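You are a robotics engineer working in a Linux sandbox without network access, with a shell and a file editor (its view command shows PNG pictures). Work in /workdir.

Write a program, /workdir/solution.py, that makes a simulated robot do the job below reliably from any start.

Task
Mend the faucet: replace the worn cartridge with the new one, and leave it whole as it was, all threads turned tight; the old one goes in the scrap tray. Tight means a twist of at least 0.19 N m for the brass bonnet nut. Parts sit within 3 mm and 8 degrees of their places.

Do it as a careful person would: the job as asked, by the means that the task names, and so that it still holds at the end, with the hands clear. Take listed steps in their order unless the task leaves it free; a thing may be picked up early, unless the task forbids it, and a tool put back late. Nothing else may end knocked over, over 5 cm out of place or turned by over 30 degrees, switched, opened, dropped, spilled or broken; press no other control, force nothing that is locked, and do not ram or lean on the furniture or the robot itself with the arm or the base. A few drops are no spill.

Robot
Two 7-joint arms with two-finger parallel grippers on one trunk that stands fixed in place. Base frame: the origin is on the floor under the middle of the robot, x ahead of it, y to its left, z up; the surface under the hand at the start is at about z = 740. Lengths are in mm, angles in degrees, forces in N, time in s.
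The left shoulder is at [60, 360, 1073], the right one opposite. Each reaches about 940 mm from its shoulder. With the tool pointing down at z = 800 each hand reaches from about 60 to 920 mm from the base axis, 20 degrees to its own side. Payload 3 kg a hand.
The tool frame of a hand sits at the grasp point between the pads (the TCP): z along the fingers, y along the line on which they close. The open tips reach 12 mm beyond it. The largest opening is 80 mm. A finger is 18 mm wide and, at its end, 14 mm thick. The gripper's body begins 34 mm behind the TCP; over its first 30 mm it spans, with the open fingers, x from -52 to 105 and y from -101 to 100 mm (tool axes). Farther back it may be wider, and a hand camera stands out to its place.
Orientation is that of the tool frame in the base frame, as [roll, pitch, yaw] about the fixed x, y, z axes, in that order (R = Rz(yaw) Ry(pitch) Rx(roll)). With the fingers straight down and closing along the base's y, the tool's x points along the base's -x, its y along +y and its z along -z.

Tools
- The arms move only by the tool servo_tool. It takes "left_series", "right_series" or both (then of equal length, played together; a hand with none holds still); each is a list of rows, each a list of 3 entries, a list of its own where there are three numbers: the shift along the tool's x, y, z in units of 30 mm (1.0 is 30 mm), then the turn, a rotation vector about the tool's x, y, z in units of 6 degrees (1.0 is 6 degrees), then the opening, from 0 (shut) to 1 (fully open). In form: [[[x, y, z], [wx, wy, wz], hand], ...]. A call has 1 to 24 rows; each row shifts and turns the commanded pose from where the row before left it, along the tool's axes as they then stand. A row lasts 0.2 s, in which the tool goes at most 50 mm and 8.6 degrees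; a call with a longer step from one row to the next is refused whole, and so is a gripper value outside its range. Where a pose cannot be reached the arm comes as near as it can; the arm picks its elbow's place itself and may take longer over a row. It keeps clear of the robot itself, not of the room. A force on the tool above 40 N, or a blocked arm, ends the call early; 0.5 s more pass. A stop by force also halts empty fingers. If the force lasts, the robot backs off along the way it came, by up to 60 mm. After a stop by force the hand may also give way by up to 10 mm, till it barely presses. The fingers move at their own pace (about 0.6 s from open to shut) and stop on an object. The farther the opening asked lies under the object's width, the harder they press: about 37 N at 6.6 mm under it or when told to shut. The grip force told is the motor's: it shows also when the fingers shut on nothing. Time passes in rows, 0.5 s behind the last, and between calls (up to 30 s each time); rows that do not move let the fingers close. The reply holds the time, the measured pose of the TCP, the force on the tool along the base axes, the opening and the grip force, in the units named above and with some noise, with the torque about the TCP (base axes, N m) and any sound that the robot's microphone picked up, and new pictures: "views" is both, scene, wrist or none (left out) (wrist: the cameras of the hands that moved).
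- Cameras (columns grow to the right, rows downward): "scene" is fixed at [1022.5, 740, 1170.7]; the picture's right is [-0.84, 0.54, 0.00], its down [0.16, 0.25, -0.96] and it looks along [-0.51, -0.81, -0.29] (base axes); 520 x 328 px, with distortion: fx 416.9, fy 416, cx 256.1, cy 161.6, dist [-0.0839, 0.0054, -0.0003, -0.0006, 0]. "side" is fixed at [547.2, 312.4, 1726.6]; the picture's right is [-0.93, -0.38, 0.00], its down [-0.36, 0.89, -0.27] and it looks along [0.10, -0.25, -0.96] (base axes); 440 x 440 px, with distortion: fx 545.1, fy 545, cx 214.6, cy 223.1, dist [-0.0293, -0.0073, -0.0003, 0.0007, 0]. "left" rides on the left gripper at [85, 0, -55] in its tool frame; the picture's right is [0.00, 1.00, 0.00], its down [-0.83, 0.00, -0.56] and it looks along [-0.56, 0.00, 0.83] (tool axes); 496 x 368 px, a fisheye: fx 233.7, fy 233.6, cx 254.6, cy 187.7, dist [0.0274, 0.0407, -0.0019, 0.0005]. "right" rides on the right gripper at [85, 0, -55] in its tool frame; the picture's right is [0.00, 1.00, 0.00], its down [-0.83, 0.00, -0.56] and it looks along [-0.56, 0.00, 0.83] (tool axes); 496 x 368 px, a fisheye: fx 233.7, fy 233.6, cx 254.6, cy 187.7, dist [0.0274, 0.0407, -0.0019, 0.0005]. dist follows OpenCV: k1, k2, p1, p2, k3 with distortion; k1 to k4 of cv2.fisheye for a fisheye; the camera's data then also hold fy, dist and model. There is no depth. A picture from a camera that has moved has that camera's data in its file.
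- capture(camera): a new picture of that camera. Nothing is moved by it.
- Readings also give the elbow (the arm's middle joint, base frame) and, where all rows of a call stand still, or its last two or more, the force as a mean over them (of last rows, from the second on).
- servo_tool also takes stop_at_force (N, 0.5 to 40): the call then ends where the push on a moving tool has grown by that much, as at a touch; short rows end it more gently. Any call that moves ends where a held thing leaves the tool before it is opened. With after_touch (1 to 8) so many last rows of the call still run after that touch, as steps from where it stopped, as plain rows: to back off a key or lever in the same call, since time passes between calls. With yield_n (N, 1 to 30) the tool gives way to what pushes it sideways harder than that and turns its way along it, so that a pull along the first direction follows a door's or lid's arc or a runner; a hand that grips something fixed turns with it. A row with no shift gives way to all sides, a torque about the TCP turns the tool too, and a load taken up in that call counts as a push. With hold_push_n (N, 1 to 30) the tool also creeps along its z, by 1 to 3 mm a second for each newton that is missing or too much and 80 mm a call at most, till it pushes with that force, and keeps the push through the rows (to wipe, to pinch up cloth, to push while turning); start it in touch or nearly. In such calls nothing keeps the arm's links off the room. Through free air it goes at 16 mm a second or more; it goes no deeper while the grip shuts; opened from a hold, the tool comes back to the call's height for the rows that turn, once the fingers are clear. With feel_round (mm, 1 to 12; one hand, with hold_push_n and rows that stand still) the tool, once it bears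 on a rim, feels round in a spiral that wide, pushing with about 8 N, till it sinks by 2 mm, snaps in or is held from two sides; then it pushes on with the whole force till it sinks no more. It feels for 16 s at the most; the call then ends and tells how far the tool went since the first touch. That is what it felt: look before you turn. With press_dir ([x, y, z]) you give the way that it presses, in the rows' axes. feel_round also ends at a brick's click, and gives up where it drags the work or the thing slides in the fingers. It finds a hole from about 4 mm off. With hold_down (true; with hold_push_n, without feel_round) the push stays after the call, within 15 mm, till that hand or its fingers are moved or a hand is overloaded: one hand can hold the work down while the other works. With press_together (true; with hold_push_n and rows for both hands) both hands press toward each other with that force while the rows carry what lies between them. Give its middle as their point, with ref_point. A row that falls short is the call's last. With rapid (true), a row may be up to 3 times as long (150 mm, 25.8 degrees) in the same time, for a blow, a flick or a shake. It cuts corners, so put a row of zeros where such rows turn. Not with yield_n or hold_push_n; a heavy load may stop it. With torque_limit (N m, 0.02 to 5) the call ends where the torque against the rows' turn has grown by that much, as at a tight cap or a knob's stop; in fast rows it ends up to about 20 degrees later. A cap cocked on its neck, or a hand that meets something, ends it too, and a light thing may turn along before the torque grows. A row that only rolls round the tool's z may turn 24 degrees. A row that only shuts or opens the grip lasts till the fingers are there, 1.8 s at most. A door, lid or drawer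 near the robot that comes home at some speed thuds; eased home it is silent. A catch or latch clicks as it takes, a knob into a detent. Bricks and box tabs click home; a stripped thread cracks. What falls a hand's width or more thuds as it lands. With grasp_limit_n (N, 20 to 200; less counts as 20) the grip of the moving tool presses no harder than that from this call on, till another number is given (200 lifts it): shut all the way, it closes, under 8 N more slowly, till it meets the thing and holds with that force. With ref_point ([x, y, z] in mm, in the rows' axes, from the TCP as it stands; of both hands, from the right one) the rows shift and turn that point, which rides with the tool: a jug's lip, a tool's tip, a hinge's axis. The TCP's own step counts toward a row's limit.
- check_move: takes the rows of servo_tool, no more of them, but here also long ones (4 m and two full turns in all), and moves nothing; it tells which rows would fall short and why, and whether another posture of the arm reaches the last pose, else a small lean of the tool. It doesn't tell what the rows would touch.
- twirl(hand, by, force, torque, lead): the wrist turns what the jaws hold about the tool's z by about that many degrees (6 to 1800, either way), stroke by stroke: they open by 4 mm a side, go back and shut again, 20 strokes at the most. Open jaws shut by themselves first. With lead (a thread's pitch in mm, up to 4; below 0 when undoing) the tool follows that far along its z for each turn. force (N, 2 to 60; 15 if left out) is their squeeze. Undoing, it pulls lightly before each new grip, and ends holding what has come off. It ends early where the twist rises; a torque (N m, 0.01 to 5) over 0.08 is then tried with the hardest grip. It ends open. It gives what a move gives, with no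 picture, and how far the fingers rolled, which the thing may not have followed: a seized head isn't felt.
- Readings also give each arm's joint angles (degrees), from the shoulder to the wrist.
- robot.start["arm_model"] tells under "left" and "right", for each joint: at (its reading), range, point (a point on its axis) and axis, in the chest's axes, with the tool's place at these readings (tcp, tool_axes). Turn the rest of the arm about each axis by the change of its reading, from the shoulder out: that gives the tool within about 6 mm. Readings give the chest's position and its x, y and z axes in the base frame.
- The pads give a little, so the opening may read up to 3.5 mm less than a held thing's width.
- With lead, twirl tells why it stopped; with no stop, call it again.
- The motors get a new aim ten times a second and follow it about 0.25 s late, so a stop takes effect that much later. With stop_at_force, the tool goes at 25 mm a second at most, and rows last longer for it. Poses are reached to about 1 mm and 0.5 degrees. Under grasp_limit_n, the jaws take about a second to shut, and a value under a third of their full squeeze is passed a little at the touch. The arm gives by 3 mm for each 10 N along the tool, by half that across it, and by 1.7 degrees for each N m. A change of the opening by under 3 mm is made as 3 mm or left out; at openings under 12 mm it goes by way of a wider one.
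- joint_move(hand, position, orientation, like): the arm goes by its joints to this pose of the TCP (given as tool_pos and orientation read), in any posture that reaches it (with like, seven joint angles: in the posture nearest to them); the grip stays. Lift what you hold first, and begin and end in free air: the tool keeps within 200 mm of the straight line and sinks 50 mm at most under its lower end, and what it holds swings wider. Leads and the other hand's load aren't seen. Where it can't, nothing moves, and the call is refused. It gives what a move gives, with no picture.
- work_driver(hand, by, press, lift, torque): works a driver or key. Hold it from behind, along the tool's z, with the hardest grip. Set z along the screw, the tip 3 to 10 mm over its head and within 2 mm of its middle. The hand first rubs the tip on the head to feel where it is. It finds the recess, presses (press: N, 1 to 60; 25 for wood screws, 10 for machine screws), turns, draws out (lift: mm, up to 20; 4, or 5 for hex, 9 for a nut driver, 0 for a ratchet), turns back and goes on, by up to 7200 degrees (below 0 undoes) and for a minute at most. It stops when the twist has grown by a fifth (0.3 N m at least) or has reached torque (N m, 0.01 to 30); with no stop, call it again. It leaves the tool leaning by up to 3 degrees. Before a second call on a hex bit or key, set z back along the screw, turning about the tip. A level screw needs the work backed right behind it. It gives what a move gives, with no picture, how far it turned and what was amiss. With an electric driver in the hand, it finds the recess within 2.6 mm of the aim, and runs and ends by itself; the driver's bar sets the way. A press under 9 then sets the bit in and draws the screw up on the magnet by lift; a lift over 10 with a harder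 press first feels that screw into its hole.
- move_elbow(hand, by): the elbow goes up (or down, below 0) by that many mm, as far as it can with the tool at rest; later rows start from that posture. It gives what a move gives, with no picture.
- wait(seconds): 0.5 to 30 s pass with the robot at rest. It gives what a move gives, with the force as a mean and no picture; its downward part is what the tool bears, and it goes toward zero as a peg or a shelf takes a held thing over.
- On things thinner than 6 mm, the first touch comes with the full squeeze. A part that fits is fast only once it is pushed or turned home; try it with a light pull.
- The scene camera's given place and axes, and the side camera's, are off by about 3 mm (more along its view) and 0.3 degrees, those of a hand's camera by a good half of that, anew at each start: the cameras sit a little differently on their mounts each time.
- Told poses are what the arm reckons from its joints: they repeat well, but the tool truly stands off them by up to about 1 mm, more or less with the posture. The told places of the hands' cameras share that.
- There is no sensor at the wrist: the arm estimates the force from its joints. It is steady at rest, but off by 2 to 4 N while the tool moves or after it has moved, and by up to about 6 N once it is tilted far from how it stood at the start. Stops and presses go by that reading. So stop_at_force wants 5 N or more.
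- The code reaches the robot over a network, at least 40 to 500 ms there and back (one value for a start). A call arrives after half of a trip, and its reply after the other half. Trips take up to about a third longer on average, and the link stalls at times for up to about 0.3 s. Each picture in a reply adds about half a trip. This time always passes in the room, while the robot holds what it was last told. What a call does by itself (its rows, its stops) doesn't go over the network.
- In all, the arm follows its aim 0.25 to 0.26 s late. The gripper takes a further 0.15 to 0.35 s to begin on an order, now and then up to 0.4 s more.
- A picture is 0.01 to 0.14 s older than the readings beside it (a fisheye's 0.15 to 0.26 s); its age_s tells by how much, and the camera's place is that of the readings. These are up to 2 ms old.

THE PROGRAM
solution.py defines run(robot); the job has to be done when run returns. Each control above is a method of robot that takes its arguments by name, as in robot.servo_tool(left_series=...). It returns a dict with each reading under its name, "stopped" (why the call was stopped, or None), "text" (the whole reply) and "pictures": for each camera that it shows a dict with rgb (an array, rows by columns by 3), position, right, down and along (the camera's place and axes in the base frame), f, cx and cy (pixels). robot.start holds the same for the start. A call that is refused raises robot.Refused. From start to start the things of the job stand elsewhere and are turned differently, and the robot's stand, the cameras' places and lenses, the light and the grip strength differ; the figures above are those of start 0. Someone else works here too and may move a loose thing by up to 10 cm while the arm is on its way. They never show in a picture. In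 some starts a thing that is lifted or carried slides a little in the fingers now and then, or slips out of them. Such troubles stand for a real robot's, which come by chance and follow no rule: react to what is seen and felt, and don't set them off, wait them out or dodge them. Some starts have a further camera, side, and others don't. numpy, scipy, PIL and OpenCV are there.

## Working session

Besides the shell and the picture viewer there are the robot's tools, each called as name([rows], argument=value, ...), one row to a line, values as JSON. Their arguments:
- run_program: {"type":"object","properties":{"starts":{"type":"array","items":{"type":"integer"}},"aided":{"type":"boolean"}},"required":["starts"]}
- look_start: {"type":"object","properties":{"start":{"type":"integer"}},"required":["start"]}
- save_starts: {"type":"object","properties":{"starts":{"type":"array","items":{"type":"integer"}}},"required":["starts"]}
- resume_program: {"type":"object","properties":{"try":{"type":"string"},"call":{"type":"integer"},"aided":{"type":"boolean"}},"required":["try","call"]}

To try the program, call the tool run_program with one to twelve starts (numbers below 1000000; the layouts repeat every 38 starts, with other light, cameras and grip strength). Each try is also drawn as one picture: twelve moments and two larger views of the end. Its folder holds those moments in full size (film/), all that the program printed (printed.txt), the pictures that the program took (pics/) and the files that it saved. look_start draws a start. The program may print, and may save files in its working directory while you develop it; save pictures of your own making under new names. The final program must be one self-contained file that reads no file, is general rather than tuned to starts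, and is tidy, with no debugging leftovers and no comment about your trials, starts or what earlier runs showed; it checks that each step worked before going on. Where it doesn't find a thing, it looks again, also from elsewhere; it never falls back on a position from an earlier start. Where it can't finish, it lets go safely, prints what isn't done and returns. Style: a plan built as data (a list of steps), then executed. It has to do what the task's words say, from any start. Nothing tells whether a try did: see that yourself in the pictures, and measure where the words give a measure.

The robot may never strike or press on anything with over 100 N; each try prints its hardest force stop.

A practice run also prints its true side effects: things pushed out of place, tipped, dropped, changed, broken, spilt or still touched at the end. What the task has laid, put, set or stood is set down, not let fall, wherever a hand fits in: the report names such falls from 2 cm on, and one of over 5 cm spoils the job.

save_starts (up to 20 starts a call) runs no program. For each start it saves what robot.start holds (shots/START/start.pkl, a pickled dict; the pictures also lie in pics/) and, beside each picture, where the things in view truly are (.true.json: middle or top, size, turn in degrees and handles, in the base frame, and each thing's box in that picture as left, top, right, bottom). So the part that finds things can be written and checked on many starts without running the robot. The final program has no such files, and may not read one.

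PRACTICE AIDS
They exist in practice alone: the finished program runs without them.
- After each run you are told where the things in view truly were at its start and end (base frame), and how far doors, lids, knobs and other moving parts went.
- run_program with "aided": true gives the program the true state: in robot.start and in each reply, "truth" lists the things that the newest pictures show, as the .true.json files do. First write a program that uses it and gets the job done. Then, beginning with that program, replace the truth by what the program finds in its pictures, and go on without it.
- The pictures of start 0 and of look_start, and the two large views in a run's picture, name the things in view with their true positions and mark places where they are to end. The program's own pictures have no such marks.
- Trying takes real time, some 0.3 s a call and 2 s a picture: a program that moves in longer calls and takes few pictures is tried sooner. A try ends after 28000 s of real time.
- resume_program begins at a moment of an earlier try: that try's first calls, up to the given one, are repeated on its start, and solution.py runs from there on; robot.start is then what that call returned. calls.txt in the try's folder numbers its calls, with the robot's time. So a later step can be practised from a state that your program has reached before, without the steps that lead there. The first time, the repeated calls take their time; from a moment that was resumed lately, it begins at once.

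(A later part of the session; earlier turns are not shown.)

```bash
cd /workdir; sed -n 830,1230p dev/core.py
```

```text
    def on_faucet(self, part):
        return part in self.places and span(self.places[part].foot - self.faucet.foot) < 15

    def in_tray(self, part):
        return part in self.places and inside(self.places[part].foot, self.tray, TRAY_HALF)

    def level(self, points):
        """The points on the bench, the tray's floor or the faucet's plate under these."""
        on_plate, in_tray = inside(points, self.faucet, PLATE_HALF), inside(points, self.tray, TRAY_HALF)
        z = np.select([on_plate, in_tray], [PLATE_Z, TRAY_Z], BENCH_Z)
        return points * [1, 1, 0] + z[..., None] * UP

    def ground(self, part, centre, half, pitch, but=()):
        """Points around centre on which the part could rest."""
        points = self.level(grid(centre, half, pitch))
        others = [self.faucet.foot, *but] + [place.foot for other, place in self.places.items() if other is not part]
        return points[np.all([span(points - foot) > 30 for foot in others], 0)]

    def off_leaflet(self, pos):
        """The position, raised till the hand can turn there clear of the leaflet."""
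        if not self.leaflet:
            return pos
        point, normal = self.leaflet
        return at_height(pos, np.clip(pos[2] + (95 - (pos - point) @ normal) / normal[2], pos[2], HIGH_Z))

    def follow(self, picture):
        """Notes where the loose things in the picture stand; tells whether one has moved."""
        moved = False
        score, tray = find_tray([picture], self.tray.foot, 130)
        if score > max(find_tray([picture], self.tray.foot, 3, [self.tray.yaw])[0] + 0.1, 0.6):
            moved, self.tray = True, tray
        for part, place in self.places.items():
            if self.on_faucet(part) or not picture.shows(place.foot):
                continue
            score, foot = find_standing(picture, part, grid(place.foot, 6, 1.0))
            if score < FOUND:
                score, foot = find_standing(picture, part, self.ground(part, place.foot, 130, 1.5))
                if score < SURE:
                    continue
            shifted = span(foot - place.foot) > 6
            self.places[part] = Place(foot, None if shifted and part.jaw_step > 15 else place.yaw)
            moved |= shifted
        return moved

    def obstacles(self, but, steep):
        """Points on all that a hand could meet; one that leans steeply does not get under the spout."""
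        ridge = SPOUT_RADIUS * np.array([[0, -1, 0], [0, -0.7, 0.7], [0, 0, 1], [0, 0.7, 0.7], [0, 1, 0]])
        spout = placed((dotted(SPOUT)[:, None] + ridge).reshape(-1, 3), self.faucet)
        tops = [placed(np.concatenate([circle(28, MOUTH_Z), rectangle(PLATE_HALF, PLATE_Z)]), self.faucet),
                placed(rectangle(TRAY_HALF - 2, TRAY_HEIGHT), self.tray)]
        tops += [placed(top_points(part), Place(place.foot, place.yaw or 0.0))
                 for part, place in self.places.items() if part is not but]
        tops = np.concatenate(tops + [spout] * steep)
        points = np.concatenate([tops - depth * UP for depth in (0, 30, 60)] + [spout] * (not steep))
        return points[points[:, 2] > BENCH_Z]

    def clearance(self, part, shape, tcp, heading, lean, obstacles):
        """The least room around the shape on its way down to each pose, and in the camera's view of the part."""
        axes, shape = tool_axes(heading, lean), np.broadcast_to(shape, (len(tcp), *shape.shape[1:]))

        def room(x, y, z, back, front, half, rounding, end):
            x, y = np.maximum(back - x, x - front), np.abs(y) - half
            aside = np.hypot(np.maximum(x, 0), np.maximum(y, 0)) + np.minimum(np.maximum(x, y), 0)
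            return np.maximum(aside - rounding, z - end).min(1)

        def least_room(tcp, axes, shape):
            local = np.moveaxis((obstacles - tcp[:, None]) @ axes, 2, 0)
            in_view = np.maximum(room(*local, 0, 45, 0, part.radius, part.grip - 28) + 12, 4)
            return np.min([room(*local, *box) for box in np.moveaxis(shape, 0, 2)[..., None]] + [in_view], 0)

        least = in_batches(least_room, tcp, axes, shape, size=1000)
        if self.leaflet:
            point, normal = self.leaflet
            x, y, z = (normal @ axes).T
            for back, front, half, rounding, end in [*np.moveaxis(shape, 0, 2), (0, 0, 0, 110, -200)]:
                nearest = np.minimum(back * x, front * x) - half * np.abs(y) - rounding * np.hypot(x, y) + end * z
                least = np.minimum(least, (tcp - point) @ normal + nearest)
        return least

    def best_pose(self, part, shape, tcp, heading, lean, merit, wanted, least=-5):
        """Of these poses the one that is reached, has the room wanted and has the most merit."""
        arm = self.arm
        turn, axes = arm.wrist_turn(tcp, heading), tool_axes(heading, lean)
        above = tcp + way_up(heading, lean) * (TRAVEL_Z - tcp[:, 2:])
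        spare = np.minimum(arm.spare_reach(tcp, axes), arm.spare_reach(above, axes))
        spare = np.where(np.abs(lean) > STEEP, np.minimum(spare, arm.spare_reach(above)), spare)
        folded = 380 + 1.5 * np.abs(lean) - span(tcp - WRIST * axes[:, :, 2] - arm.shoulder)
        merit = merit - np.abs(turn) / 100 + np.minimum(spare, 15) / 3 - np.maximum(folded, 0) / 7
        usable = (np.abs(turn) <= WRIST_PLAY) & (spare > 0) & np.isfinite(merit)
        if not usable.any():
            raise Mishap(f"there is no place for the {part.name} within reach")
        heading, room = arm.mid_heading(tcp) + turn, np.full(len(tcp), -np.inf)
        shape = np.broadcast_to(shape, (len(tcp), *shape.shape[1:]))
        for steep in (False, True):
            some = usable & ((np.abs(lean) > STEEP) == steep)
            if some.any():
                poses = tcp[some], heading[some], lean[some]
                room[some] = self.clearance(part, shape[some], *poses, self.obstacles(part, steep))
        merit = np.where(room > least, merit + np.minimum(room, wanted) + 3 * np.minimum(room - 3, 0), -np.inf)
        while np.isfinite(merit.max()):
            best = merit.argmax()
            if abs(lean[best]) < STEEP or arm.can_reach(tcp[best], heading[best], 1.08 * lean[best]):
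                return tcp[best], heading[best], lean[best]
            alike = (np.abs(heading - heading[best]) < 20) & (lean / lean[best] > 0.9) & (span(tcp - tcp[best]) < 80)
            merit[alike] = -np.inf
        raise Mishap(f"there is no room for the hand with the {part.name}")

    def shunned(self, heading):
        return sum(np.abs(wrap(heading - failed)) < 40 for failed in self.failed)

    def grasp_pose(self, part):
        """A pose that grips the part, if possible so that it can go straight onto the faucet."""
        foot, yaw = self.places[part]
        turn, skew, lean = np.array(list(product(np.arange(0.0, 360.0, part.jaw_step),
                                                 range(-part.skew, part.skew + 1, 8), range(-24, 25, 8)))).T
        fits = np.abs(self.arm.wrist_turn(self.faucet.foot, self.faucet.yaw + turn)) <= WRIST_PLAY
        tcp = foot + part.grip * UP + np.abs(lean)[:, None] * UP * (part is RING) / 6
        heading = yaw + turn + skew
        merit = 8 * fits - 9 * self.shunned(heading) - np.abs(skew) / 4 - np.abs(lean) / 2
        return self.best_pose(part, hand_shape(jaw_opening(part), *BODY), tcp, heading, lean, merit, 15, 2)

    def hemmed_in(self, part):
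        """Whether the part's usual grips have no room, or the best of them has been tried in vain."""
        try:
            return self.shunned(self.grasp_pose(part)[1]) > 0
        except Mishap:
            return True

    def lying_grasp(self, part, pose):
        """A pose that grips a fallen part so that it can be turned toward upright, or at least moved; and its catch."""
        spots = np.outer([*part.waists, middle_height(part)], UP)
        if part is LEVER and pose.axes[2, 2] > UPRIGHT:  # its handle and the top of its cap may be free
            spots[:2] = HANDLE[6], 20 * UP
        heading, lean, spot, back = np.array(list(product(range(0, 360, 6), range(-56, 41, 4), range(3), (3, 7, 11)))).T
        axes = tool_axes(heading, lean)
        held = np.swapaxes(axes, 1, 2) @ pose.axes
        middles = back[:, None] * UP - np.einsum("nij,nj->ni", held, spots[spot] - middle_height(part) * UP)
        tcp = pose.middle - np.einsum("nij,nj->ni", axes, middles)
        width, cost, *letting_down = in_batches(lambda *poses: judge_grips(part, *poses), middles, held, size=200).T
        askew = np.sin(2 * np.arcsin(np.clip(held[:, 1, 2], -1, 1)))  # the jaws meet neither its wall nor its ends
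        cost += 0.7 * np.maximum(width - np.where(spots[spot, 0], 0, 2 * part.radius), 0) + 25 * askew ** 2
        cost += back + np.abs(lean) / 20 + 9 * self.shunned(heading)
        cost[tcp[:, 2] < self.level(pose.middle)[2] + hand_extent(lean)] = np.inf
        grasp = self.best_pose(part, hand_shape(np.minimum(width + 16, 80), *BODY), tcp, heading, lean, -cost, 10)
        turned = np.abs(wrap(heading - grasp[1])) + np.abs(lean - grasp[2])
        best = np.argmin(np.linalg.norm(tcp - grasp[0], axis=1) + turned)
        return grasp, Catch(part, Pose(middles[best], held[best]), *(a[best] for a in letting_down), width[best])

    def way_out(self, part, pose, hand):
        """The level shift that takes a part from under the spout, to the side that the hand is on."""
        points = np.vstack([pose.middle + surface(part) @ pose.axes.T, hand])
        u, v, z = ((points - self.faucet.foot) @ upright_axes(self.faucet.yaw)).T
        side, margin = np.sign(v[-1]), SPOUT_RADIUS + 4
        low = (u > SPOUT[0, 0]) & (u < SPOUT[-1, 0] + margin) & (z < SPOUT[1, 2])
        if not (np.abs(v[low]) < margin).any():
            return np.zeros(3)
        return side * (margin - (side * v[low]).min()) * along(self.faucet.yaw + 90)

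    def free_spots(self, part, radius):
        """Spots near the faucet with that much free bench round them, and their merit.

        What can roll is kept away from the bench's edge.
        """
        away = span(self.spots - self.faucet.foot)
        apart = np.min([span(self.spots - place.foot) for place in self.places.values()], 0, initial=90)
        merit = 7 * np.sqrt(np.clip(self.room - radius, 0, 40)) + apart / 2 - away / 12
        merit += np.minimum(self.inland, 160) / 3 * (part is not LEVER)
        free = (self.room > radius + 10) & (away > 100) & (away < 300) & ~inside(self.spots, self.tray, TRAY_HALF)
        return self.spots[free], merit[free]

    def regrasp_merit(self, part, shape, tcp, heading, lean):
        """How well the hand comes back to each pose once a cartridge stands in the tray."""
        in_tray = placed(rectangle(TRAY_HALF - 25, TRAY_Z - BENCH_Z + WORN.height, 5), self.tray)
        obstacles = np.concatenate([self.obstacles(part, abs(lean) > STEEP)] + [in_tray] * (not self.in_tray(WORN)))
        room = self.clearance(part, shape, tcp, heading, np.full(len(tcp), lean), obstacles)
        return 2 * np.minimum(room - 12, 0) + np.minimum(self.arm.spare_reach(tcp, tool_axes(heading, lean)) - 10, 0)

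    def parking_pose(self, hold):
        """A pose that stands the held part upright on free bench near the faucet."""
        part, shape = hold.part, upright_shape(hold.part)
        spots, merit = self.free_spots(part, part.radius)
        spot, turn = (a.ravel() for a in np.meshgrid(range(len(spots)), np.arange(-180.0, 180.0, 30.0)))
        heading = self.arm.heading + turn
        merit = merit[spot] - np.abs(turn) / 60
        merit += self.regrasp_merit(part, shape, spots[spot] + part.grip * UP, heading, 0.0)
        tcp = spots[spot] - upright_axes(heading) @ hold.offset
        return self.best_pose(part, shape, tcp, heading, np.full(len(tcp), hold.pitch), merit, 28)

    def tipping_pose(self, catch):
        """A pose on free bench at which to let down a part that was gripped lying."""
        part, (middle, axes) = catch.part, catch.pose
        spots, merit = self.free_spots(part, middle_height(part) + 5)
        spot, heading = (a.ravel() for a in np.meshgrid(range(len(spots)), np.arange(0.0, 360.0, 20.0)))
        tcp, merit = spots[spot] + catch.height * UP - tool_axes(heading, catch.lean) @ middle * [1, 1, 0], merit[spot]
        top, again = tool_axes(0.0, catch.lean) @ axes[:, 2], (heading, 0.0)
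        if top[2] < np.cos(np.radians(part.rights)):  # it will lie, and the next grip leans toward its top
            again = (heading + bearing(top), -45.0) if top[0] > 0 else (heading + bearing(-top), 28.0)
        merit += self.regrasp_merit(part, hand_shape(2 * part.radius + 16, HULL), tcp, *again)
        merit -= 25 * self.shunned(heading)
        x, y, z = (middle + surface(part) @ axes.T).T
        shape = hand_shape(catch.width + 12, HULL, (x.min(), x.max(), np.abs(y).max(), 0, z.max()))
        return self.best_pose(part, shape, tcp, heading, np.full(len(tcp), catch.lean), merit, 20)

    def tray_pose(self, hold):
        """A pose that stands the held part in the tray, leaning where that is needed to reach it."""
        u, v, heading, lean = np.array(list(product(range(-28, 29, 7), range(-16, 17, 8), range(0, 360, 20),
                                                    range(-24, 25, 6))), float).T
        tilt = lean - hold.pitch
        feet = placed(np.column_stack([u, v, TRAY_Z - BENCH_Z + 17 * np.abs(np.sin(np.radians(tilt)))]), self.tray)
        tcp = feet - upright_axes(heading, tilt) @ hold.offset
        merit = -np.abs(tilt) / 2 - np.hypot(u, v) / 10
        return self.best_pose(hold.part, upright_shape(hold.part), tcp, heading, lean, merit, 12)


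# ---------------------------------------------------------------- the job

class Job:
    def __init__(self, robot):
        self.arms = [Arm(robot, side) for side in ("right", "left")]
        self.start_pictures = [Picture(data, data["rgb"]) for data in robot.start["pictures"].values()]
        self.arm = self.bench = self.hold = None
        self.missing = {}  # parts that have to be looked for, and where they were last

    # moving

    def go(self, *pose, **options):
        """Moves the working hand, and checks that it keeps its load."""
        stopped = self.arm.move(*pose, **options)
        if self.hold and not self.jaws_hold(self.hold):
            raise Mishap(f"the {self.hold.part.name} slipped out of the jaws")
        return stopped

    def jaws_hold(self, hold):
        return -2.5 < self.arm.reading("finger_gap") - hold.width < 4.5

    def over(self, z, pose=None):
        """The point at that height on the line along which the hand comes down to a pose."""
        tcp, heading, lean = pose or (self.arm.pos, self.arm.heading, self.arm.lean)
        return tcp + way_up(heading, lean) * (z - tcp[2])

    def rise(self):
        if self.arm.pos[2] < TRAVEL_Z - 1:
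            over_faucet = span(self.arm.pos - self.bench.faucet.foot) < 25
            self.go(at_height(self.arm.pos, TRAVEL_Z) if over_faucet else self.over(TRAVEL_Z))
        if abs(self.arm.lean) > STEEP:
            self.go(lean=0.0)

    def travel(self, pose):
        """Goes over a pose, and leans far only there."""
        self.rise()
        if abs(pose[2]) > STEEP:
            self.go(self.over(TRAVEL_Z, pose), pose[1], 0.0)
        self.go(self.over(TRAVEL_Z, pose), *pose[1:], rest=1)

    def feel_way(self, pos, step=4.0):
        """Goes gently toward pos; tells whether something stopped the hand before it."""
        return self.go(pos, step=step, loaded=True, stop_at_force=7)

    def come_down(self, pose, z):
        """Comes down toward a pose as far as that height, which has to be free."""
        quick = GUARD_Z + (self.hold.part.grip if self.hold else 12)
        if self.arm.pos[2] > quick + 5:
            self.go(self.over(max(quick, z), pose))
        for _ in range(2):
            if z >= quick or not self.feel_way(self.over(z, pose)):
                return
        raise Mishap("something is in the way of the hand")

    def look_from(self, pos, turn):
        pos = self.arm.nearest_reachable(pos, 2 if pos[2] < HIGH_Z else 20)
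        self.go(pos, self.arm.mid_heading(pos) + turn, 0.0, rest=2)
        return self.arm.look()

    def sweep(self, turns):
        """The wrist turns in the order that begins nearest to where the wrist is."""
        now = self.arm.heading - self.arm.mid_heading(self.arm.pos)
        return turns if abs(turns[0] - now) < abs(turns[-1] - now) else turns[::-1]

    def hover(self, choose):
        """Goes over the pose that choose gives, and chooses anew if things have been moved."""
        self.rise()
        for _ in range(5):
            pose = choose()
            self.travel(pose)
            picture = self.arm.look()
            if not self.bench.follow(picture):
                return pose, picture
        raise Mishap("the things on the bench keep moving")

    # finding

    def choose_arm(self, effort):
        """Makes the arm with the least effort the working one, and takes the other out of the way."""
        self.arm, idle = sorted(self.arms, key=effort)
        idle.move(at_height(idle.pos, max(idle.pos[2], 1100)))
        aside = at_height(idle.shoulder + [420, 0, 0], IDLE_Z)
        idle.move(aside, idle.mid_heading(aside))
        self.go(at_height(self.arm.pos, max(self.arm.pos[2], HIGH_Z)))

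    def survey(self):
        centre = rough_tray(self.start_pictures)
        self.choose_arm(lambda arm: span(centre - arm.shoulder) + 30 * arm.sign)
        for shift in [np.zeros(3), *circle(150, 0, 4)]:
            pictures = [self.look_from(at_height(centre + shift, HIGH_Z), turn) for turn in self.sweep((-120, 0, 120))]
            score, faucet = find_faucet(pictures, centre + shift)
            if score > 0.06:
                break
        else:
            raise Mishap("the faucet is not to be seen")
        tray = find_tray(pictures, centre, 200)[1]
        self.choose_arm(lambda arm: max(span(faucet.foot - arm.shoulder) + 60, span(tray.foot - arm.shoulder))
                        + 2 * max(CRAMPED - span(faucet.foot - arm.shoulder), 0))
        close = [self.look_from(at_height(faucet.foot, HIGH_Z), self.sweep((-130, 130))[0])]
        close += [self.look_from(at_height(faucet.foot, TRAVEL_Z), turn) for turn in self.sweep(range(-130, 131, 52))]
        faucet, self.arm.mount = measure_faucet(close, faucet)
        self.bench = Bench(self.arm, faucet, tray, pictures + close)
        ground = self.bench.ground(NEW, faucet.foot, 330, 2.0)
        score, foot = max((find_standing(picture, NEW, ground) for picture in close), key=lambda top: top[0])
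        if score > SURE:
            self.bench.places[NEW] = Place(foot, None)
        else:
            self.missing[NEW] = faucet.foot

    def look_round(self, centre, z, back):
        """Pictures from four sides, with the hand that far back from centre."""
        self.rise()
        middle = self.arm.mid_heading(centre)
        return [self.look_from(self.bench.off_leaflet(at_height(centre, z) - back * along(middle + turn)), turn)
                for turn in self.sweep((-135, -45, 45, 135))]

    def locate(self, part):
        """The pose of a missing part: looks where it was last, then from higher up and from all round."""
        bench, last, refuted, likely = self.bench, self.missing[part], [], []
        on_faucet = bench.seat(part).foot + np.arange(0.0, 60.0, 2.0)[:, None] * UP

        def find(pictures, centre, half):
            ground = bench.ground(part, centre, half, 3.0, refuted), on_faucet[span(on_faucet - centre) < half]
            return find_lying(pictures, part, np.concatenate(ground))

        score, pose = find(self.look_round(last, TRAVEL_Z, 45), last, 120)
        if score > FOUND and span(pose.middle - last) < 50:
            return pose
        for centre in [last, *(bench.faucet.foot + circle(150, 0, 4))]:
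            pictures = None
            for _ in range(3):
                if score > GLIMPSED:
                    guess = pose.middle
                    score, pose = find(self.look_round(guess, TRAVEL_Z, 45), guess, 50)
                    if score > FOUND:
                        return pose
                    if score > LIKELY:
                        likely.append((score, pose))
                    refuted.append(guess)
                pictures = pictures or self.look_round(centre, HIGH_Z, 0)
                score, pose = find(pictures, centre, 240)
                if score < GLIMPSED:
                    break
        if not likely:
            raise Mishap(f"the {part.name} is not to be seen")
        return max(likely, key=lambda top: top[0])[1]

    def lose(self, part, why):
        self.missing[part] = self.bench.places.pop(part).foot
        raise Mishap(f"the {part.name} {why}")

    def sight(self, part, picture, half=8):
        """Where exactly the part's foot is, if the picture shows the part at its place."""
        place = self.bench.places[part]
        score, foot = find_standing(picture, part, grid(place.foot, half, 0.7))
        if score < FOUND or span(foot - place.foot) > half + 1:
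            return None
        if not self.bench.on_faucet(part):
            self.bench.places[part] = Place(foot, place.yaw)
        return foot

    def confirm(self, part, half):
        """Checks that the part under the hand stands within half of its place."""
        if self.sight(part, self.arm.look(), half) is None:
            self.lose(part, "is not where it should be")

    def read_yaw(self, part):
        """Finds out from above which way the lever or a cartridge is turned."""
        read, places = dot_scores if part is LEVER else rib_scores, self.bench.places
        for _ in range(3):
            before, scores = places[part].foot, []
            for picture in self.look_round(before, TRAVEL_Z, 0):
                self.bench.follow(picture)
                foot = self.sight(part, picture)
                if foot is not None:
                    scores.append(read(picture, foot, np.eye(3)))
            if not scores:
                self.lose(part, "is not where it should be")
            if span(places[part].foot - before) < 10:
                break
        places[part] = places[part]._replace(yaw=peak_yaw(sum(scores)))

    def inspect(self, picture):
        """Measures how the held part sits in the jaws."""
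        part, (tcp, axes) = self.hold.part, self.arm.measured()
        score, offset, pitch = find_held(picture, self.hold, tcp, axes)
```

```bash
cd /workdir; sed -n 1230,1620p dev/core.py
```

```text
        score, offset, pitch = find_held(picture, self.hold, tcp, axes)
        if score < FOUND:
            raise Mishap(f"the {part.name} sits askew in the jaws")
        part_axes = axes * [-1, 1, -1] @ upright_axes(0.0, -pitch)
        dots = dot_scores(picture, tcp + part_axes @ offset, part_axes) if part is LEVER else 0
        yaw = peak_yaw(dots) - self.arm.heading if np.any(dots) else self.hold.yaw
        self.hold = self.hold._replace(offset=offset, pitch=pitch, yaw=yaw)

    # handling

    def grip(self, part):
        """Shuts the jaws on the part at whose place the hand is."""
        yaw = self.bench.places[part].yaw - self.arm.heading
        if part.jaw_step == 90:  # the jaws turn a square stem into line
            yaw = 90 * np.round(yaw / 90)
        hold = Hold(part, -part.grip * UP, self.arm.lean, yaw, part.width)
        self.arm.set_jaws(0)
        if not self.jaws_hold(hold):
            self.arm.set_jaws(jaw_opening(part))
            self.lose(part, "did not come between the jaws")
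        del self.bench.places[part]
        self.hold = hold

    def release(self, foot=None):
        """Opens the jaws on the held part, which stands on that foot or else on the faucet."""
        foot = at_height(self.bench.faucet.foot, self.held_foot()[2]) if foot is None else foot
        hold, self.hold = self.hold, None
        self.bench.places[hold.part] = Place(foot, self.arm.heading + hold.yaw)
        self.arm.set_jaws(hold.width + 16)

    def held_foot(self):
        tcp, axes = self.arm.measured()
        return tcp + axes * [-1, 1, -1] @ upright_axes(0.0, -self.hold.pitch) @ self.hold.offset

    def draw_out(self, part, pose):
        """Slides a part that was just gripped from under the spout, if it lay there."""
        way = self.bench.way_out(part, pose, self.arm.pos - 70 * self.arm.reckoned[1][:, 2])
        if way.any():
            self.go(self.arm.pos + 3 * UP)
            self.feel_way(self.arm.pos + way)

    def reach_into_faucet(self, part, heading):
        """Brings the open jaws round a part that is on the faucet."""
        arm, foot = self.arm, self.bench.places[part].foot
        self.rise()
        arm.opening = jaw_opening(part)
        self.go(at_height(foot, TRAVEL_Z), arm.mid_heading(foot), 0.0, turn=8.2)
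        arm.lift_elbow()
        self.go(None, heading, turn=16)
        self.come_down((foot, heading, 0.0), foot[2] + part.grip + 6)
        self.go(foot + part.grip * UP)

    def take_from_faucet(self, part):
        arm, (foot, yaw) = self.arm, self.bench.places[part]
        turns = arm.wrist_turn(foot, yaw + np.arange(0.0, 360.0, part.jaw_step))
        self.reach_into_faucet(part, arm.mid_heading(foot) + turns[np.abs(turns).argmin()])
        self.grip(part)
        self.go(arm.pos + 14 * UP, step=1.5, loaded=True)

    def take_from_bench(self, part):
        arm, bench = self.arm, self.bench

        def choose():
            for shifts_left in (2, 1, 0):
                if bench.places[part].yaw is None:
                    self.read_yaw(part)
                if not shifts_left or not bench.hemmed_in(part):
                    arm.opening = jaw_opening(part)
                    return bench.grasp_pose(part)
                self.shift(part)

        for _ in range(4):
            (tcp, heading, lean), _ = self.hover(choose)
            self.come_down((tcp, heading, lean), bench.places[part].foot[2] + part.height + 26)
            if not bench.follow(arm.look()):
                break
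        else:
            raise Mishap("the things on the bench keep moving")
        place = bench.places[part]
        pose = at_height(place.foot, tcp[2]), heading, lean
        bench.failed.append(heading)
        self.go(self.over(arm.pos[2], pose))
        self.come_down(pose, tcp[2])
        self.grip(part)
        bench.failed.clear()
        self.draw_out(part, standing(part, place))

    def take(self, part):
        """Has the part in the jaws, clear of the bench."""
        if self.hold and self.hold.part is not part:
            self.set_down(self.bench.parking_pose)
        if not self.hold:
            if self.bench.places[part].yaw is None and self.bench.on_faucet(part):
                self.read_yaw(part)
            if not self.bench.on_faucet(part):
                self.take_from_bench(part)
            elif part is NUT:
                self.unscrew(part)
            else:
                self.take_from_faucet(part)
        self.rise()

    def set_down(self, choose):
        """Stands the held part where choose says, and checks that it stays there."""
        part = self.hold.part
        for _ in range(3):
            before = self.hold
            pose, picture = self.hover(lambda: choose(self.hold))
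            self.inspect(picture)
            if abs(self.hold.pitch - before.pitch) < 3 and np.linalg.norm(self.hold.offset - before.offset) < 3:
                break
        self.come_down(pose, pose[0][2] + 6)
        if not self.feel_way(self.over(pose[0][2] - 9, pose), step=2.0):
            self.bench.room[span(self.bench.spots - pose[0]) < 50] = 0
            raise Mishap(f"nothing bears the {part.name} there")
        self.release(self.bench.level(self.held_foot()))
        self.go(self.over(self.arm.pos[2] + 50), rest=1)
        self.confirm(part, 12)

    def start_afresh(self, part):
        """Stands the held part on the bench, where its yaw will be read anew."""
        self.set_down(self.bench.parking_pose)
        self.bench.places[part] = self.bench.places[part]._replace(yaw=None)

    def bring_to_faucet(self, part):
        """Holds the part upright over the faucet, turned as it has to go in."""
        arm, faucet = self.arm, self.bench.faucet
        for attempt in range(6):
            self.take(part)
            turn = arm.wrist_turn(faucet.foot, faucet.yaw - self.hold.yaw)
            if part.jaw_step == 15:
                turn = np.clip(turn, -WRIST_PLAY, WRIST_PLAY)
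            heading = arm.mid_heading(faucet.foot) + turn
            tcp = faucet.foot - upright_axes(heading) @ self.hold.offset
            spare = arm.spare_reach(at_height(tcp, part.seat + part.grip), tool_axes(heading, self.hold.pitch))
            if part.jaw_step == 90 and arm.reading("finger_gap") > part.width + 0.8:  # the jaws have its stem's corners
                self.start_afresh(part)
                continue
            if abs(turn) > WRIST_PLAY + 5 or abs(self.hold.pitch) > (9 if attempt < 2 else STEEP) or spare < -1:
                self.set_down(self.bench.parking_pose)
                continue
            self.go(at_height(tcp, TRAVEL_Z), heading, self.hold.pitch, rest=1)
            self.inspect(arm.look())
            skew = wrap(faucet.yaw - self.hold.yaw - heading) * (part.jaw_step > 15)
            if abs(skew) < 8 and abs(self.hold.pitch - arm.lean) < 3:
                self.go(None, heading + skew, self.hold.pitch)
                return
        raise Mishap(f"the {part.name} does not stay straight in the jaws")

    def lower_onto_faucet(self, part):
        """Lowers the part till it rests near its seat, feeling round where it catches."""
        arm = self.arm
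        self.bring_to_faucet(part)

        def tcp_for(foot_z):
            return at_height(self.bench.faucet.foot, foot_z) - upright_axes(arm.heading) @ self.hold.offset

        self.feel_way(tcp_for(part.entry + 4))
        for width in (3, 5):
            self.go(tcp_for(part.entry + 3))
            self.feel_way(tcp_for(part.seat - 6), step=2.5)
            if self.held_foot()[2] > part.seat + part.slack:
                arm.feel_round(8, width)
                self.feel_way(at_height(arm.pos, tcp_for(part.seat - 6)[2]), step=2.5)
            if self.held_foot()[2] < part.seat + part.slack:
                return
            self.go(at_height(arm.pos, tcp_for(part.entry + 6)[2]), step=5.0)
        if part.jaw_step > 15:
            self.start_afresh(part)
        raise Mishap(f"the {part.name} does not go onto the faucet")

    def push_home(self, part):
        """Pushes the held part down, harder each time, till it is in its seat; the dome snaps in there."""
        for force, step in ((part.push, 1.2), (FIRM_PUSH, 1.5), (FIRM_PUSH, 3.0)):
            self.go(self.arm.pos - (part.slack + force / 2) * UP, step=step, loaded=True, stop_at_force=force)
            home = self.held_foot()[2] < part.seat + 2.2
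            if home and (part is not DOME or "snap" in self.arm.reply["text"]):
                return
        if not home:
            raise Mishap(f"the {part.name} does not go home")

    def check_seated(self, part):
        """Lets go of the part on the faucet, and checks from above that it sits in its seat."""
        if self.hold:
            self.release()
        self.bench.places[part] = Place(self.bench.seat(part).foot, self.bench.places[part].yaw)
        self.go(at_height(self.arm.pos, min(self.arm.pos[2] + 50, TRAVEL_Z)), rest=1)
        self.confirm(part, 2.5)

    def tip(self, part, pose):
        """Grips a fallen part, turns it toward upright as far as the bench allows and lets it down."""
        arm, bench = self.arm, self.bench
        grasp, catch = bench.lying_grasp(part, pose)
        bench.failed.append(grasp[1])
        arm.opening = opening = min(catch.width + 16, 80)
        self.travel(grasp)
        self.come_down(grasp, grasp[0][2])
        gap = arm.set_jaws(0)
        if abs(gap - catch.width) > 7:
            arm.set_jaws(opening)
        else:
            self.hold = catch._replace(width=gap)
            bench.failed.clear()
            self.draw_out(part, pose)
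            self.let_down()

    def let_down(self):
        """Lets a part that was gripped lying settle on free bench."""
        self.rise()
        pose = self.hover(lambda: self.bench.tipping_pose(self.hold))[0]
        self.bench.failed.append(pose[1])
        self.come_down(pose, pose[0][2] + 6)
        self.feel_way(pose[0] - 5 * UP, step=1.5)
        self.bench.failed.clear()
        hold, self.hold = self.hold, None
        self.missing[hold.part] = self.arm.pos
        self.arm.set_jaws(min(hold.width + 12, 80))
        self.go(rest=5)
        self.go(self.arm.pos - 50 * self.arm.reckoned[1][:, 2], step=4.0, rest=4)

    def stand_up(self, part):
        """Finds a missing part, and tips it over till it stands on its foot."""
        for _ in range(8):
            middle, axes = pose = self.locate(part)
            self.missing[part] = middle
            if (abs(axes[2, 2]) if part is RING else axes[2, 2]) > UPRIGHT:
                foot = middle - middle_height(part) * UP
                foot[2] = next((z for z in (BENCH_Z, TRAY_Z, PLATE_Z) if abs(z - foot[2]) < 2.5), foot[2])
                self.bench.places[part] = Place(foot, None if part.jaw_step > 15 else 0.0)
                del self.missing[part]
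                return
            self.tip(part, pose)
        raise Mishap(f"the {part.name} does not stand up")

    def shift(self, part):
        """Moves a part that is hemmed in to free bench, by another grip than its usual one."""
        place = self.bench.places.pop(part)
        self.missing[part] = place.foot
        self.tip(part, standing(part, place))
        self.stand_up(part)

    # the steps

    def free_hand(self):
        """Lets go of a part that has slipped, was gripped lying or sits on the faucet."""
        hold = self.hold
        if hold and not self.jaws_hold(hold):
            self.missing[hold.part], self.hold = self.arm.pos, None
            self.arm.set_jaws(80)
        elif isinstance(hold, Catch):
            self.let_down()
        elif hold and span(self.held_foot() - self.bench.faucet.foot) < 15 and self.held_foot()[2] < hold.part.entry:
            self.release()

    def recover(self):
        """Has every part that was lost standing again."""
        self.free_hand()
        for part in list(self.missing):
            self.stand_up(part)

    def lay_aside(self, part):
        if self.hold or self.bench.on_faucet(part):
            self.take(part)
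            self.set_down(self.bench.parking_pose)

    def scrap(self, part):
        if not self.bench.in_tray(part):
            self.take(part)
            self.set_down(self.bench.tray_pose)

    def fit(self, part):
        self.lower_onto_faucet(part)
        if part.push:
            self.push_home(part)
        self.check_seated(part)

    def regrip(self, part, heading):
        """Turns the open jaws round the nut to that heading, and takes it again."""
        tcp = self.bench.places[part].foot + part.grip * UP
        self.go(tcp + 2 * UP, heading, turn=22)
        self.go(tcp)
        self.grip(part)

    def unscrew(self, part):
        """Turns the nut back stroke by stroke, till a light pull lifts it."""
        arm = self.arm
        middle = arm.mid_heading(self.bench.faucet.foot)
        self.reach_into_faucet(part, middle - 125)
        self.grip(part)
        for _ in range(10):
            self.go(arm.pos + 1.5 * UP, loaded=True)
            self.go(None, middle + 125, turn=16, loaded=True, torque_limit=1.0)
            height = arm.reading("tool_pos")[2]
            self.go(arm.pos + 4.5 * UP, step=1.5, rest=1, loaded=True)
            if arm.reading("tool_pos")[2] > height + 2.5:
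                return
            self.go(arm.pos - 5 * UP, loaded=True)
            self.release()
            self.regrip(part, middle - 125)
        raise Mishap("the nut does not come off")

    def ease_tight(self, last_heading):
        """Turns on in small steps while the nut resists; tells whether it took the full twist or all the jaws give."""
        twists = []
        while self.arm.heading > last_heading and (len(twists) < 3 or np.mean(twists[-4:]) > FREE_TWIST):
            self.go(None, self.arm.heading - 1.5, rest=1, loaded=True)
            twists.append(self.arm.twist())
            pushed_aside = span(self.arm.reading("wrist_force")) > 18  # the jaws ride over its corners
            if twists[-1] > FULL_TWIST or np.sum(np.array(twists) > TIGHT) > (5 if pushed_aside else 30):
                return True
        return False

    def tighten(self, part):
        """Screws the nut down stroke by stroke, till letting go shows that it took enough twist."""
        arm = self.arm
        middle = arm.mid_heading(self.bench.faucet.foot)
        if not self.bench.on_faucet(part):
            self.put_on(part)
        self.reach_into_faucet(part, middle + 125)
        self.grip(part)
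        for _ in range(10):
            self.go(arm.pos - 1.5 * UP, loaded=True)
            full = False
            while arm.heading > middle - 120 and not full:
                resisted = self.go(None, max(arm.heading - 130, middle - 125), turn=5.5, loaded=True, torque_limit=0.2)
                full = resisted and self.ease_tight(middle - WRIST_PLAY)
            twist = arm.twist()
            self.release()
            if full and twist - arm.twist() > TIGHT:
                return self.check_seated(part)
            self.regrip(part, middle + 125)
        raise Mishap("the nut does not get tight")

    def put_on(self, part):
        self.lower_onto_faucet(part)
        self.release()

    def withdraw(self):
        self.rise()
        self.go(self.arm.nearest_reachable(at_height(self.arm.pos, HIGH_Z), 30))

    def let_go_safely(self):
        self.free_hand()
        if self.hold:
            self.set_down(self.bench.parking_pose)
        if self.bench:
            self.withdraw()


PLAN = [
    ("find the faucet, the tray and the new cartridge", Job.survey),
    ("take off the lever", Job.lay_aside, LEVER),
    ("take off the dome", Job.lay_aside, DOME),
    ("unscrew the nut", Job.lay_aside, NUT),
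    ("take off the ring", Job.lay_aside, RING),
    ("put the worn cartridge in the tray", Job.scrap, WORN),
    ("push in the new cartridge", Job.fit, NEW),
    ("put the ring back", Job.fit, RING),
    ("put the nut back", Job.put_on, NUT),
    ("tighten the nut", Job.tighten, NUT),
    ("push the dome back on", Job.fit, DOME),
    ("push the lever back on", Job.fit, LEVER),
    ("take the hand away", Job.withdraw),
]


def run(robot):
    job = Job(robot)
    for index, (words, step, *parts) in enumerate(PLAN):
        for _ in range(5):
            try:
                job.recover()
                step(job, *parts)
                break
            except (Mishap, robot.Refused) as mishap:
                print(f"While trying to {words}: {mishap}.")
        else:
            try:
                job.let_go_safely()
            except (Mishap, robot.Refused) as mishap:
                print(f"While letting go: {mishap}.")
            print("Not done:", "; ".join(words for words, *_ in PLAN[index:]) + ".")
            return
    print("The faucet is mended.")
```

```bash
cd /workdir; cp dev/core.py dev/core_v10a.py; cat dev/ed.py; cat dev/wrap.py; cat dev/stub_full.py; cat dev/under.py; cat tr.sh; ls; ls dev | head -100
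```

```text
class Ed:
    def __init__(s,f='/workdir/dev/core.py'): s.f=f; s.s=open(f).read()
    def rep(s,a,b,cnt=1):
        assert s.s.count(a)==cnt,(a,s.s.count(a))
        s.s=s.s.replace(a,b)
    def between(s,a,b,new):
        assert s.s.count(a)==1,(a,s.s.count(a))
        i=s.s.index(a); j=s.s.index(b,i+1); s.s=s.s[:i]+new+s.s[j:]
    def save(s): compile(s.s,s.f,'exec'); open(s.f,'w').write(s.s)
"""Development wrapper: records calls and traces the core."""
import sys,pickle,time,traceback,functools,copy,glob
sys.path.insert(0,'/workdir/dev')
import numpy as np, core
np.set_printoptions(precision=2,suppress=True,linewidth=220)
LOG={'calls':[],'trace':[],'snaps':[]}; T=open('trace.txt','w') if __name__!='__main__' else None
def short(x):
    if isinstance(x,core.Part): return x.name
    if isinstance(x,core.Hold): return f'Hold({x.part.name},{x.offset},p{x.pitch:.1f},y{x.yaw:.1f})'
    if isinstance(x,core.Catch): return f'Catch({x.part.name},{x.pose.middle},up{x.pose.axes[:,2]},lean{x.lean:.0f},h{x.height:.1f},w{x.width:.1f})'
    if isinstance(x,core.Pose): return f'Pose({x.middle} tilt{np.degrees(np.arccos(x.axes[2,2])):.0f} top>{core.bearing(x.axes[:,2]):.0f} x{x.axes[:,0]})'
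    if isinstance(x,list) and len(x) and isinstance(x[0],tuple): return ''
    if isinstance(x,core.Picture): return f'pic{getattr(x,"n","")}'
    if isinstance(x,(core.Job,core.Bench,core.Arm)) or callable(x): return ''
    if isinstance(x,np.ndarray): return str(x) if x.size<7 else f'arr{x.shape}'
    if isinstance(x,(float,np.floating)): return f'{x:.2f}'
    if isinstance(x,(tuple,list)): return '('+', '.join(map(short,x))+')'
    return str(x)
def note(s): T.write(f'[{len(LOG["calls"])}] {s}\n'); T.flush()
class Proxy:
    def __init__(s,robot): s.r=robot; s.Refused=robot.Refused; s.start=robot.start; LOG['start']=robot.start
    def __getattr__(s,name):
        f=getattr(s.r,name)
        def call(**k):
            try: rep=f(**k)
            except s.r.Refused as e: LOG['calls'].append((name,k,{'refused':str(e)})); note(f'REFUSED {e}'); raise
            slim={a:b for a,b in rep.items() if a!='pictures'}; slim['pictures']={c:{a:b for a,b in p.items() if a!='rgb'} for c,p in rep.get('pictures',{}).items()}
            LOG['calls'].append((name,k,slim))
            if name in('move_elbow','check_move'): note(f"   {name} {rep.get(k.get('hand','')+'_elbow')} {rep['text'][:300] if name=='check_move' else rep[k['hand']+'_joint angles']}")
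            if name=='servo_tool':
                side='left' if 'left_series' in k else 'right'; g=lambda n:rep[f'{side}_{n}']
                extra=[l for l in rep['text'].split('\n') if not l.startswith(('left','right','chest','time_s','stopped','truth'))]
                note(f"   mv{len(k[side+'_series'])} t{rep['time_s']} {g('tool_pos')} {g('orientation')} F{g('wrist_force')} Tz{g('torque')[2]} g{g('finger_gap')} { {a:b for a,b in k.items() if 'series' not in a} or ''} {'STOP '+rep['stopped'].replace('the force on the tool changed by as much as was asked','force').replace('the torque grew by the amount asked; the commanded pose is now the measured one','torque').replace('; the commanded pose now lies on the row'+chr(39)+'s line, as far along as the tool got','')[:200] if rep['stopped'] else ''} {extra or ''}{[(t['yaw'],t['centre'][2]) for t in rep.get('truth') or [] if 'nut' in t['name']] if 'job' in LOG and LOG['job'].hold and LOG['job'].hold.part is core.NUT else ''}")
            return rep
        return call
def traced(owner,name,before=False):
    if not hasattr(owner,name): return
    f=getattr(owner,name)
    @functools.wraps(f)
    def g(*a,**k):
        if before: note(f'> {name} {short(a)}')
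        t=time.process_time(); r=f(*a,**k); dt=time.process_time()-t
        if not before: note(f'{name} {short(a)} -> {short(r)}'+(f' {dt:.1f}s' if dt>0.5 else '')); LOG['trace'].append((len(LOG['calls']),name,[getattr(x,'n',x) if isinstance(x,core.Picture) else x for x in a if isinstance(x,(core.Part,core.Hold,core.Picture))],r))
        return r
    setattr(owner,name,g)
def snapshot(job,words):
    if not job.bench: return
    key=lambda d:{(k.name if isinstance(k,core.Part) else k):v for k,v in d.items()}
    bench={k:v for k,v in vars(job.bench).items() if k!='arm'}; bench['places']=key(bench['places'])
    arm={k:v for k,v in vars(job.arm).items() if k not in('robot',)}; arm['reply']={k:v for k,v in arm['reply'].items() if k!='pictures'}
    LOG['snaps'].append((len(LOG['calls']),words,copy.deepcopy(dict(bench=bench,arm=arm,hold=job.hold and (job.hold.part.name,*job.hold[1:]),missing={p.name:v for p,v in job.missing.items()}))))
class OldPart:
    def __new__(cls,*a): return {p.name:p for p in vars(core).values() if isinstance(p,core.Part)}[a[0]]
class U(pickle.Unpickler):
    def find_class(s,m,n): return OldPart if n=='Part' else super().find_class(m,n)
def restore(robot,run,call):
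    L=U(open(glob.glob(f'/workdir/runs/{run}/log.pkl')[0],'rb')).load(); n,words,S=[s for s in L['snaps'] if s[0]==call][0]
    LOG['calls']+=L['calls'][:call]; LOG['base']=(run,call)
    P={p.name:p for p in vars(core).values() if isinstance(p,core.Part)}
    arm=core.Arm.__new__(core.Arm); vars(arm).update(S['arm'],robot=robot); vars(arm).setdefault('body_views',[])
    if arm.camera.ndim==1: c=L['start']['pictures'][arm.side]; arm.camera=np.array([arm.camera,*(np.array([c[k] for k in core.CAMERA_POSE[1:]])@core.Rotation.from_euler('xyz',L['start'][arm.side+'_orientation'],degrees=True).as_matrix())])
    bench=core.Bench.__new__(core.Bench); vars(bench).update(S['bench'],arm=arm); bench.places={P[k]:v for k,v in bench.places.items()}; vars(bench).setdefault('failed',[]); vars(bench).setdefault('inland',bench.room*0+150)
    return dict(arm=arm,bench=bench,hold=S['hold'] and core.Hold(P[S['hold'][0]],*S['hold'][1:]),missing={P[k]:v for k,v in dict(S['missing']).items()}),words
def install():
    look=core.Arm.look
    def look2(self): p=look(self); p.n=len(LOG['calls']); LOG.setdefault('mount',{})[p.n]=(self.side,self.mount.copy(),self.measured()); LOG['calls'][-1][2]['pictures'][self.side]['position']=p.told[0]; LOG['calls'][-1][2]['pictures'][self.side].update(zip(core.CAMERA_POSE[1:],p.told[1])); return p
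    core.Arm.look=look2
    for n in ('find_standing','find_held','find_tray','find_faucet','measure_faucet','find_leaflet','peak_yaw','find_lying'): traced(core,n)
    for n in ('best_pose','follow','lying_grasp'): traced(core.Bench,n)
    for n in ('take','set_down','grip','release','locate','read_yaw','lower_onto_faucet','check_seated','stand_up','tip','let_down','shift'): traced(core.Job,n,True)
    ins=core.Job.inspect
    def ins2(self,*a): r=ins(self,*a); note(short(self.hold)); return r
    core.Job.inspect=ins2
    def pr(*a): s=' '.join(map(str,a)); note('PRINT '+s); print(f'[{len(LOG["calls"])}]',s[:200])
    core.print=pr
def run(robot,steps=None,extra=None,resume=None):
    install(); proxy=Proxy(robot); first=0; init=core.Job.__init__; core.PLAN[:]=core.PLAN[:steps]+(extra or [])
    if resume:
        state,words=restore(proxy,*resume); first=[w for w,*_ in core.PLAN].index(words)
        def init(self,r): vars(self).update(state)
    def init2(self,r): init(self,r); LOG['job']=self
    core.Job.__init__=init2
    def mark(words,step):
        def g(job,*a): note('STEP '+words); snapshot(job,words); return step(job,*a)
        return g
    core.PLAN[:]=[(w,mark(w,s),*p) for w,s,*p in core.PLAN[first:]]
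    try: core.run(proxy)
    except Exception: note(traceback.format_exc()); print(traceback.format_exc()[-600:])
    finally:
        j=LOG.pop('job',None)
        if j and j.bench: LOG['bench']={k:v for k,v in vars(j.bench).items() if k!='arm'}; LOG['side']=j.arm.side
        pickle.dump(LOG,open('log.pkl','wb'))
def which(robot,*options):
    for run,call in options:
        rep=U(open(f'/workdir/runs/{run}/log.pkl','rb')).load()['calls'][call-1][2]
        if 'left_tool_pos' in rep:
            if all(np.allclose(rep[k],robot.start.get(k,0),atol=3) for k in ('left_tool_pos','right_tool_pos')): return run,call
        elif all(c in robot.start['pictures'] and np.allclose(p['position'],robot.start['pictures'][c]['position'],atol=5) for c,p in rep['pictures'].items()): return run,call
    raise SystemExit('no resume point')
import sys; sys.path.insert(0,'/workdir/dev')
import wrap as W
def run(robot): W.run(robot)
"""Dev test: the robot itself slides parts under the spout before they are needed."""
import numpy as np, core as C, wrap as W
def put_under(job,part,rng):
    arm,b=job.arm,job.bench; fa=b.faucet; old=b.places[part]
    if old.yaw is None: job.read_yaw(part); old=b.places[part]
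    for k in range(400):
        side=rng.choice([-1,1])
        if part is C.LEVER: u,v,lean=rng.uniform(110,170),side*rng.uniform(62,80),0.; yaw=fa.yaw-side*90+rng.uniform(-12,12); heading=yaw
        else: u,v,lean=rng.uniform(100,200),side*rng.uniform(8,32),-24.; yaw=0.; heading=fa.yaw+side*90+rng.uniform(-35,35)
        foot=C.placed([u,v,C.BENCH_Z],fa); out=side*(45 if part is C.LEVER else 25)*C.along(fa.yaw+90)
        tcp=foot+(part.grip+abs(lean)/6*(part is C.RING))*C.UP
        if any(C.span(p-q.foot)<part.radius+o.radius+15 for o,q in b.places.items() if o is not part for p in (foot,foot+out)): continue
        if C.inside(foot+out,b.tray,C.TRAY_HALF+part.radius+5) or C.inside(foot,b.tray,C.TRAY_HALF+part.radius+5): continue
        try:
            for p in (tcp+out,tcp): pose=b.best_pose(part,C.hand_shape(part.width+16,*C.BODY),p[None],np.array([heading]),np.array([lean]),np.zeros(1),10,2)
            hs=old.yaw+np.arange(0.,360,part.jaw_step if part is not C.LEVER else 360); n=len(hs)
            first=b.best_pose(part,C.hand_shape(C.jaw_opening(part),*C.BODY),np.tile(old.foot+tcp[2]*C.UP-C.BENCH_Z*C.UP,(n,1)),hs,np.full(n,lean),np.zeros(n),10,3)
            break
        except C.Mishap: continue
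    else: C.print('UNDER none',part.name); return
    C.print('UNDER',part.name,round(u),round(v))
    gp=b.grasp_pose; b.grasp_pose=lambda p:(b.places[p].foot*[1,1,0]+first[0]*[0,0,1],*first[1:])
    try: job.take(part)
    finally: del b.grasp_pose
    start=(pose[0]+out,*pose[1:]); job.travel(start); job.come_down(start,start[0][2]+4); job.feel_way(pose[0]+4*C.UP); job.feel_way(pose[0]-4*C.UP,step=2.)
    job.release(b.level(job.held_foot())); job.rise()
    if part is C.LEVER: b.places[part]=b.places[part]._replace(yaw=None)
    W.note('UNDER placed')
def run(robot,**k):
    rng=np.random.default_rng(int(abs(robot.start['left_tool_pos'][0]*10))); done={C.NEW}; f=C.Job.lower_onto_faucet; bp=C.Bench.best_pose
    def g(job,part):
        if part not in done: done.add(part); put_under(job,part,rng)
        return f(job,part)
    C.Job.lower_onto_faucet=g
    W.run(robot,**k)
#!/bin/bash
# tr.sh run from to
awk -v a=$2 -v b=$3 '{n=substr($1,2)+0} n>=a && n<=b' /workdir/runs/$1/trace.txt | grep -v "find_tray\|follow (, pic[0-9]*) -> False" | grep -v "${4:-find_standing (pic[0-9]*, [a-z ]*, arr(13, 13, 3)) -> (0\.[4-9]}" | sed 's/, arr([0-9, ]*)//g; s/stop_at_force/saf/; s/stopped in row/row/; s/(right hand)//; s/(left hand)//; s/torque_limit/tl/' | cut -c1-200
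__pycache__
cal0.npy
cam.py
crops.py
dev
e1.py
hist.py
layouts.py
lib.py
mont.py
pics
runs
shots
solution.py
start0
summ.py
t1.py
t10.py
t11.py
t12.py
t13.py
t14.py
t15.py
t16.py
t17.py
t18.py
t19.py
t2.py
t20.py
t21.py
t22.py
t23.py
t24.py
t25.py
t26.py
t27.py
t28.py
t29.py
t3.py
t30.py
t31.py
t32.py
t33.py
t34.py
t35.py
t36.py
t37.py
t38.py
t39.py
t4.py
t40.py
t41.py
t42.py
t43.py
t44.py
t45.py
t46.py
t47.py
t48.py
t49.py
t5.py
t50.py
t51.py
t52.py
t53.py
t54.py
t55.py
t56.py
t57.py
t6.py
t7.py
t8.py
t9.py
tools_dump.py
tr.sh
view
__pycache__
an.py
base.py
core.py
core_v1.py
core_v10a.py
core_v2.py
core_v3.py
core_v4.py
core_v5.py
core_v6.py
core_v7.py
core_v8.py
core_v9.py
data.py
dropper.py
ed.py
fall.py
plan.py
stub_drop.py
stub_full.py
under.py
wrap.py
```

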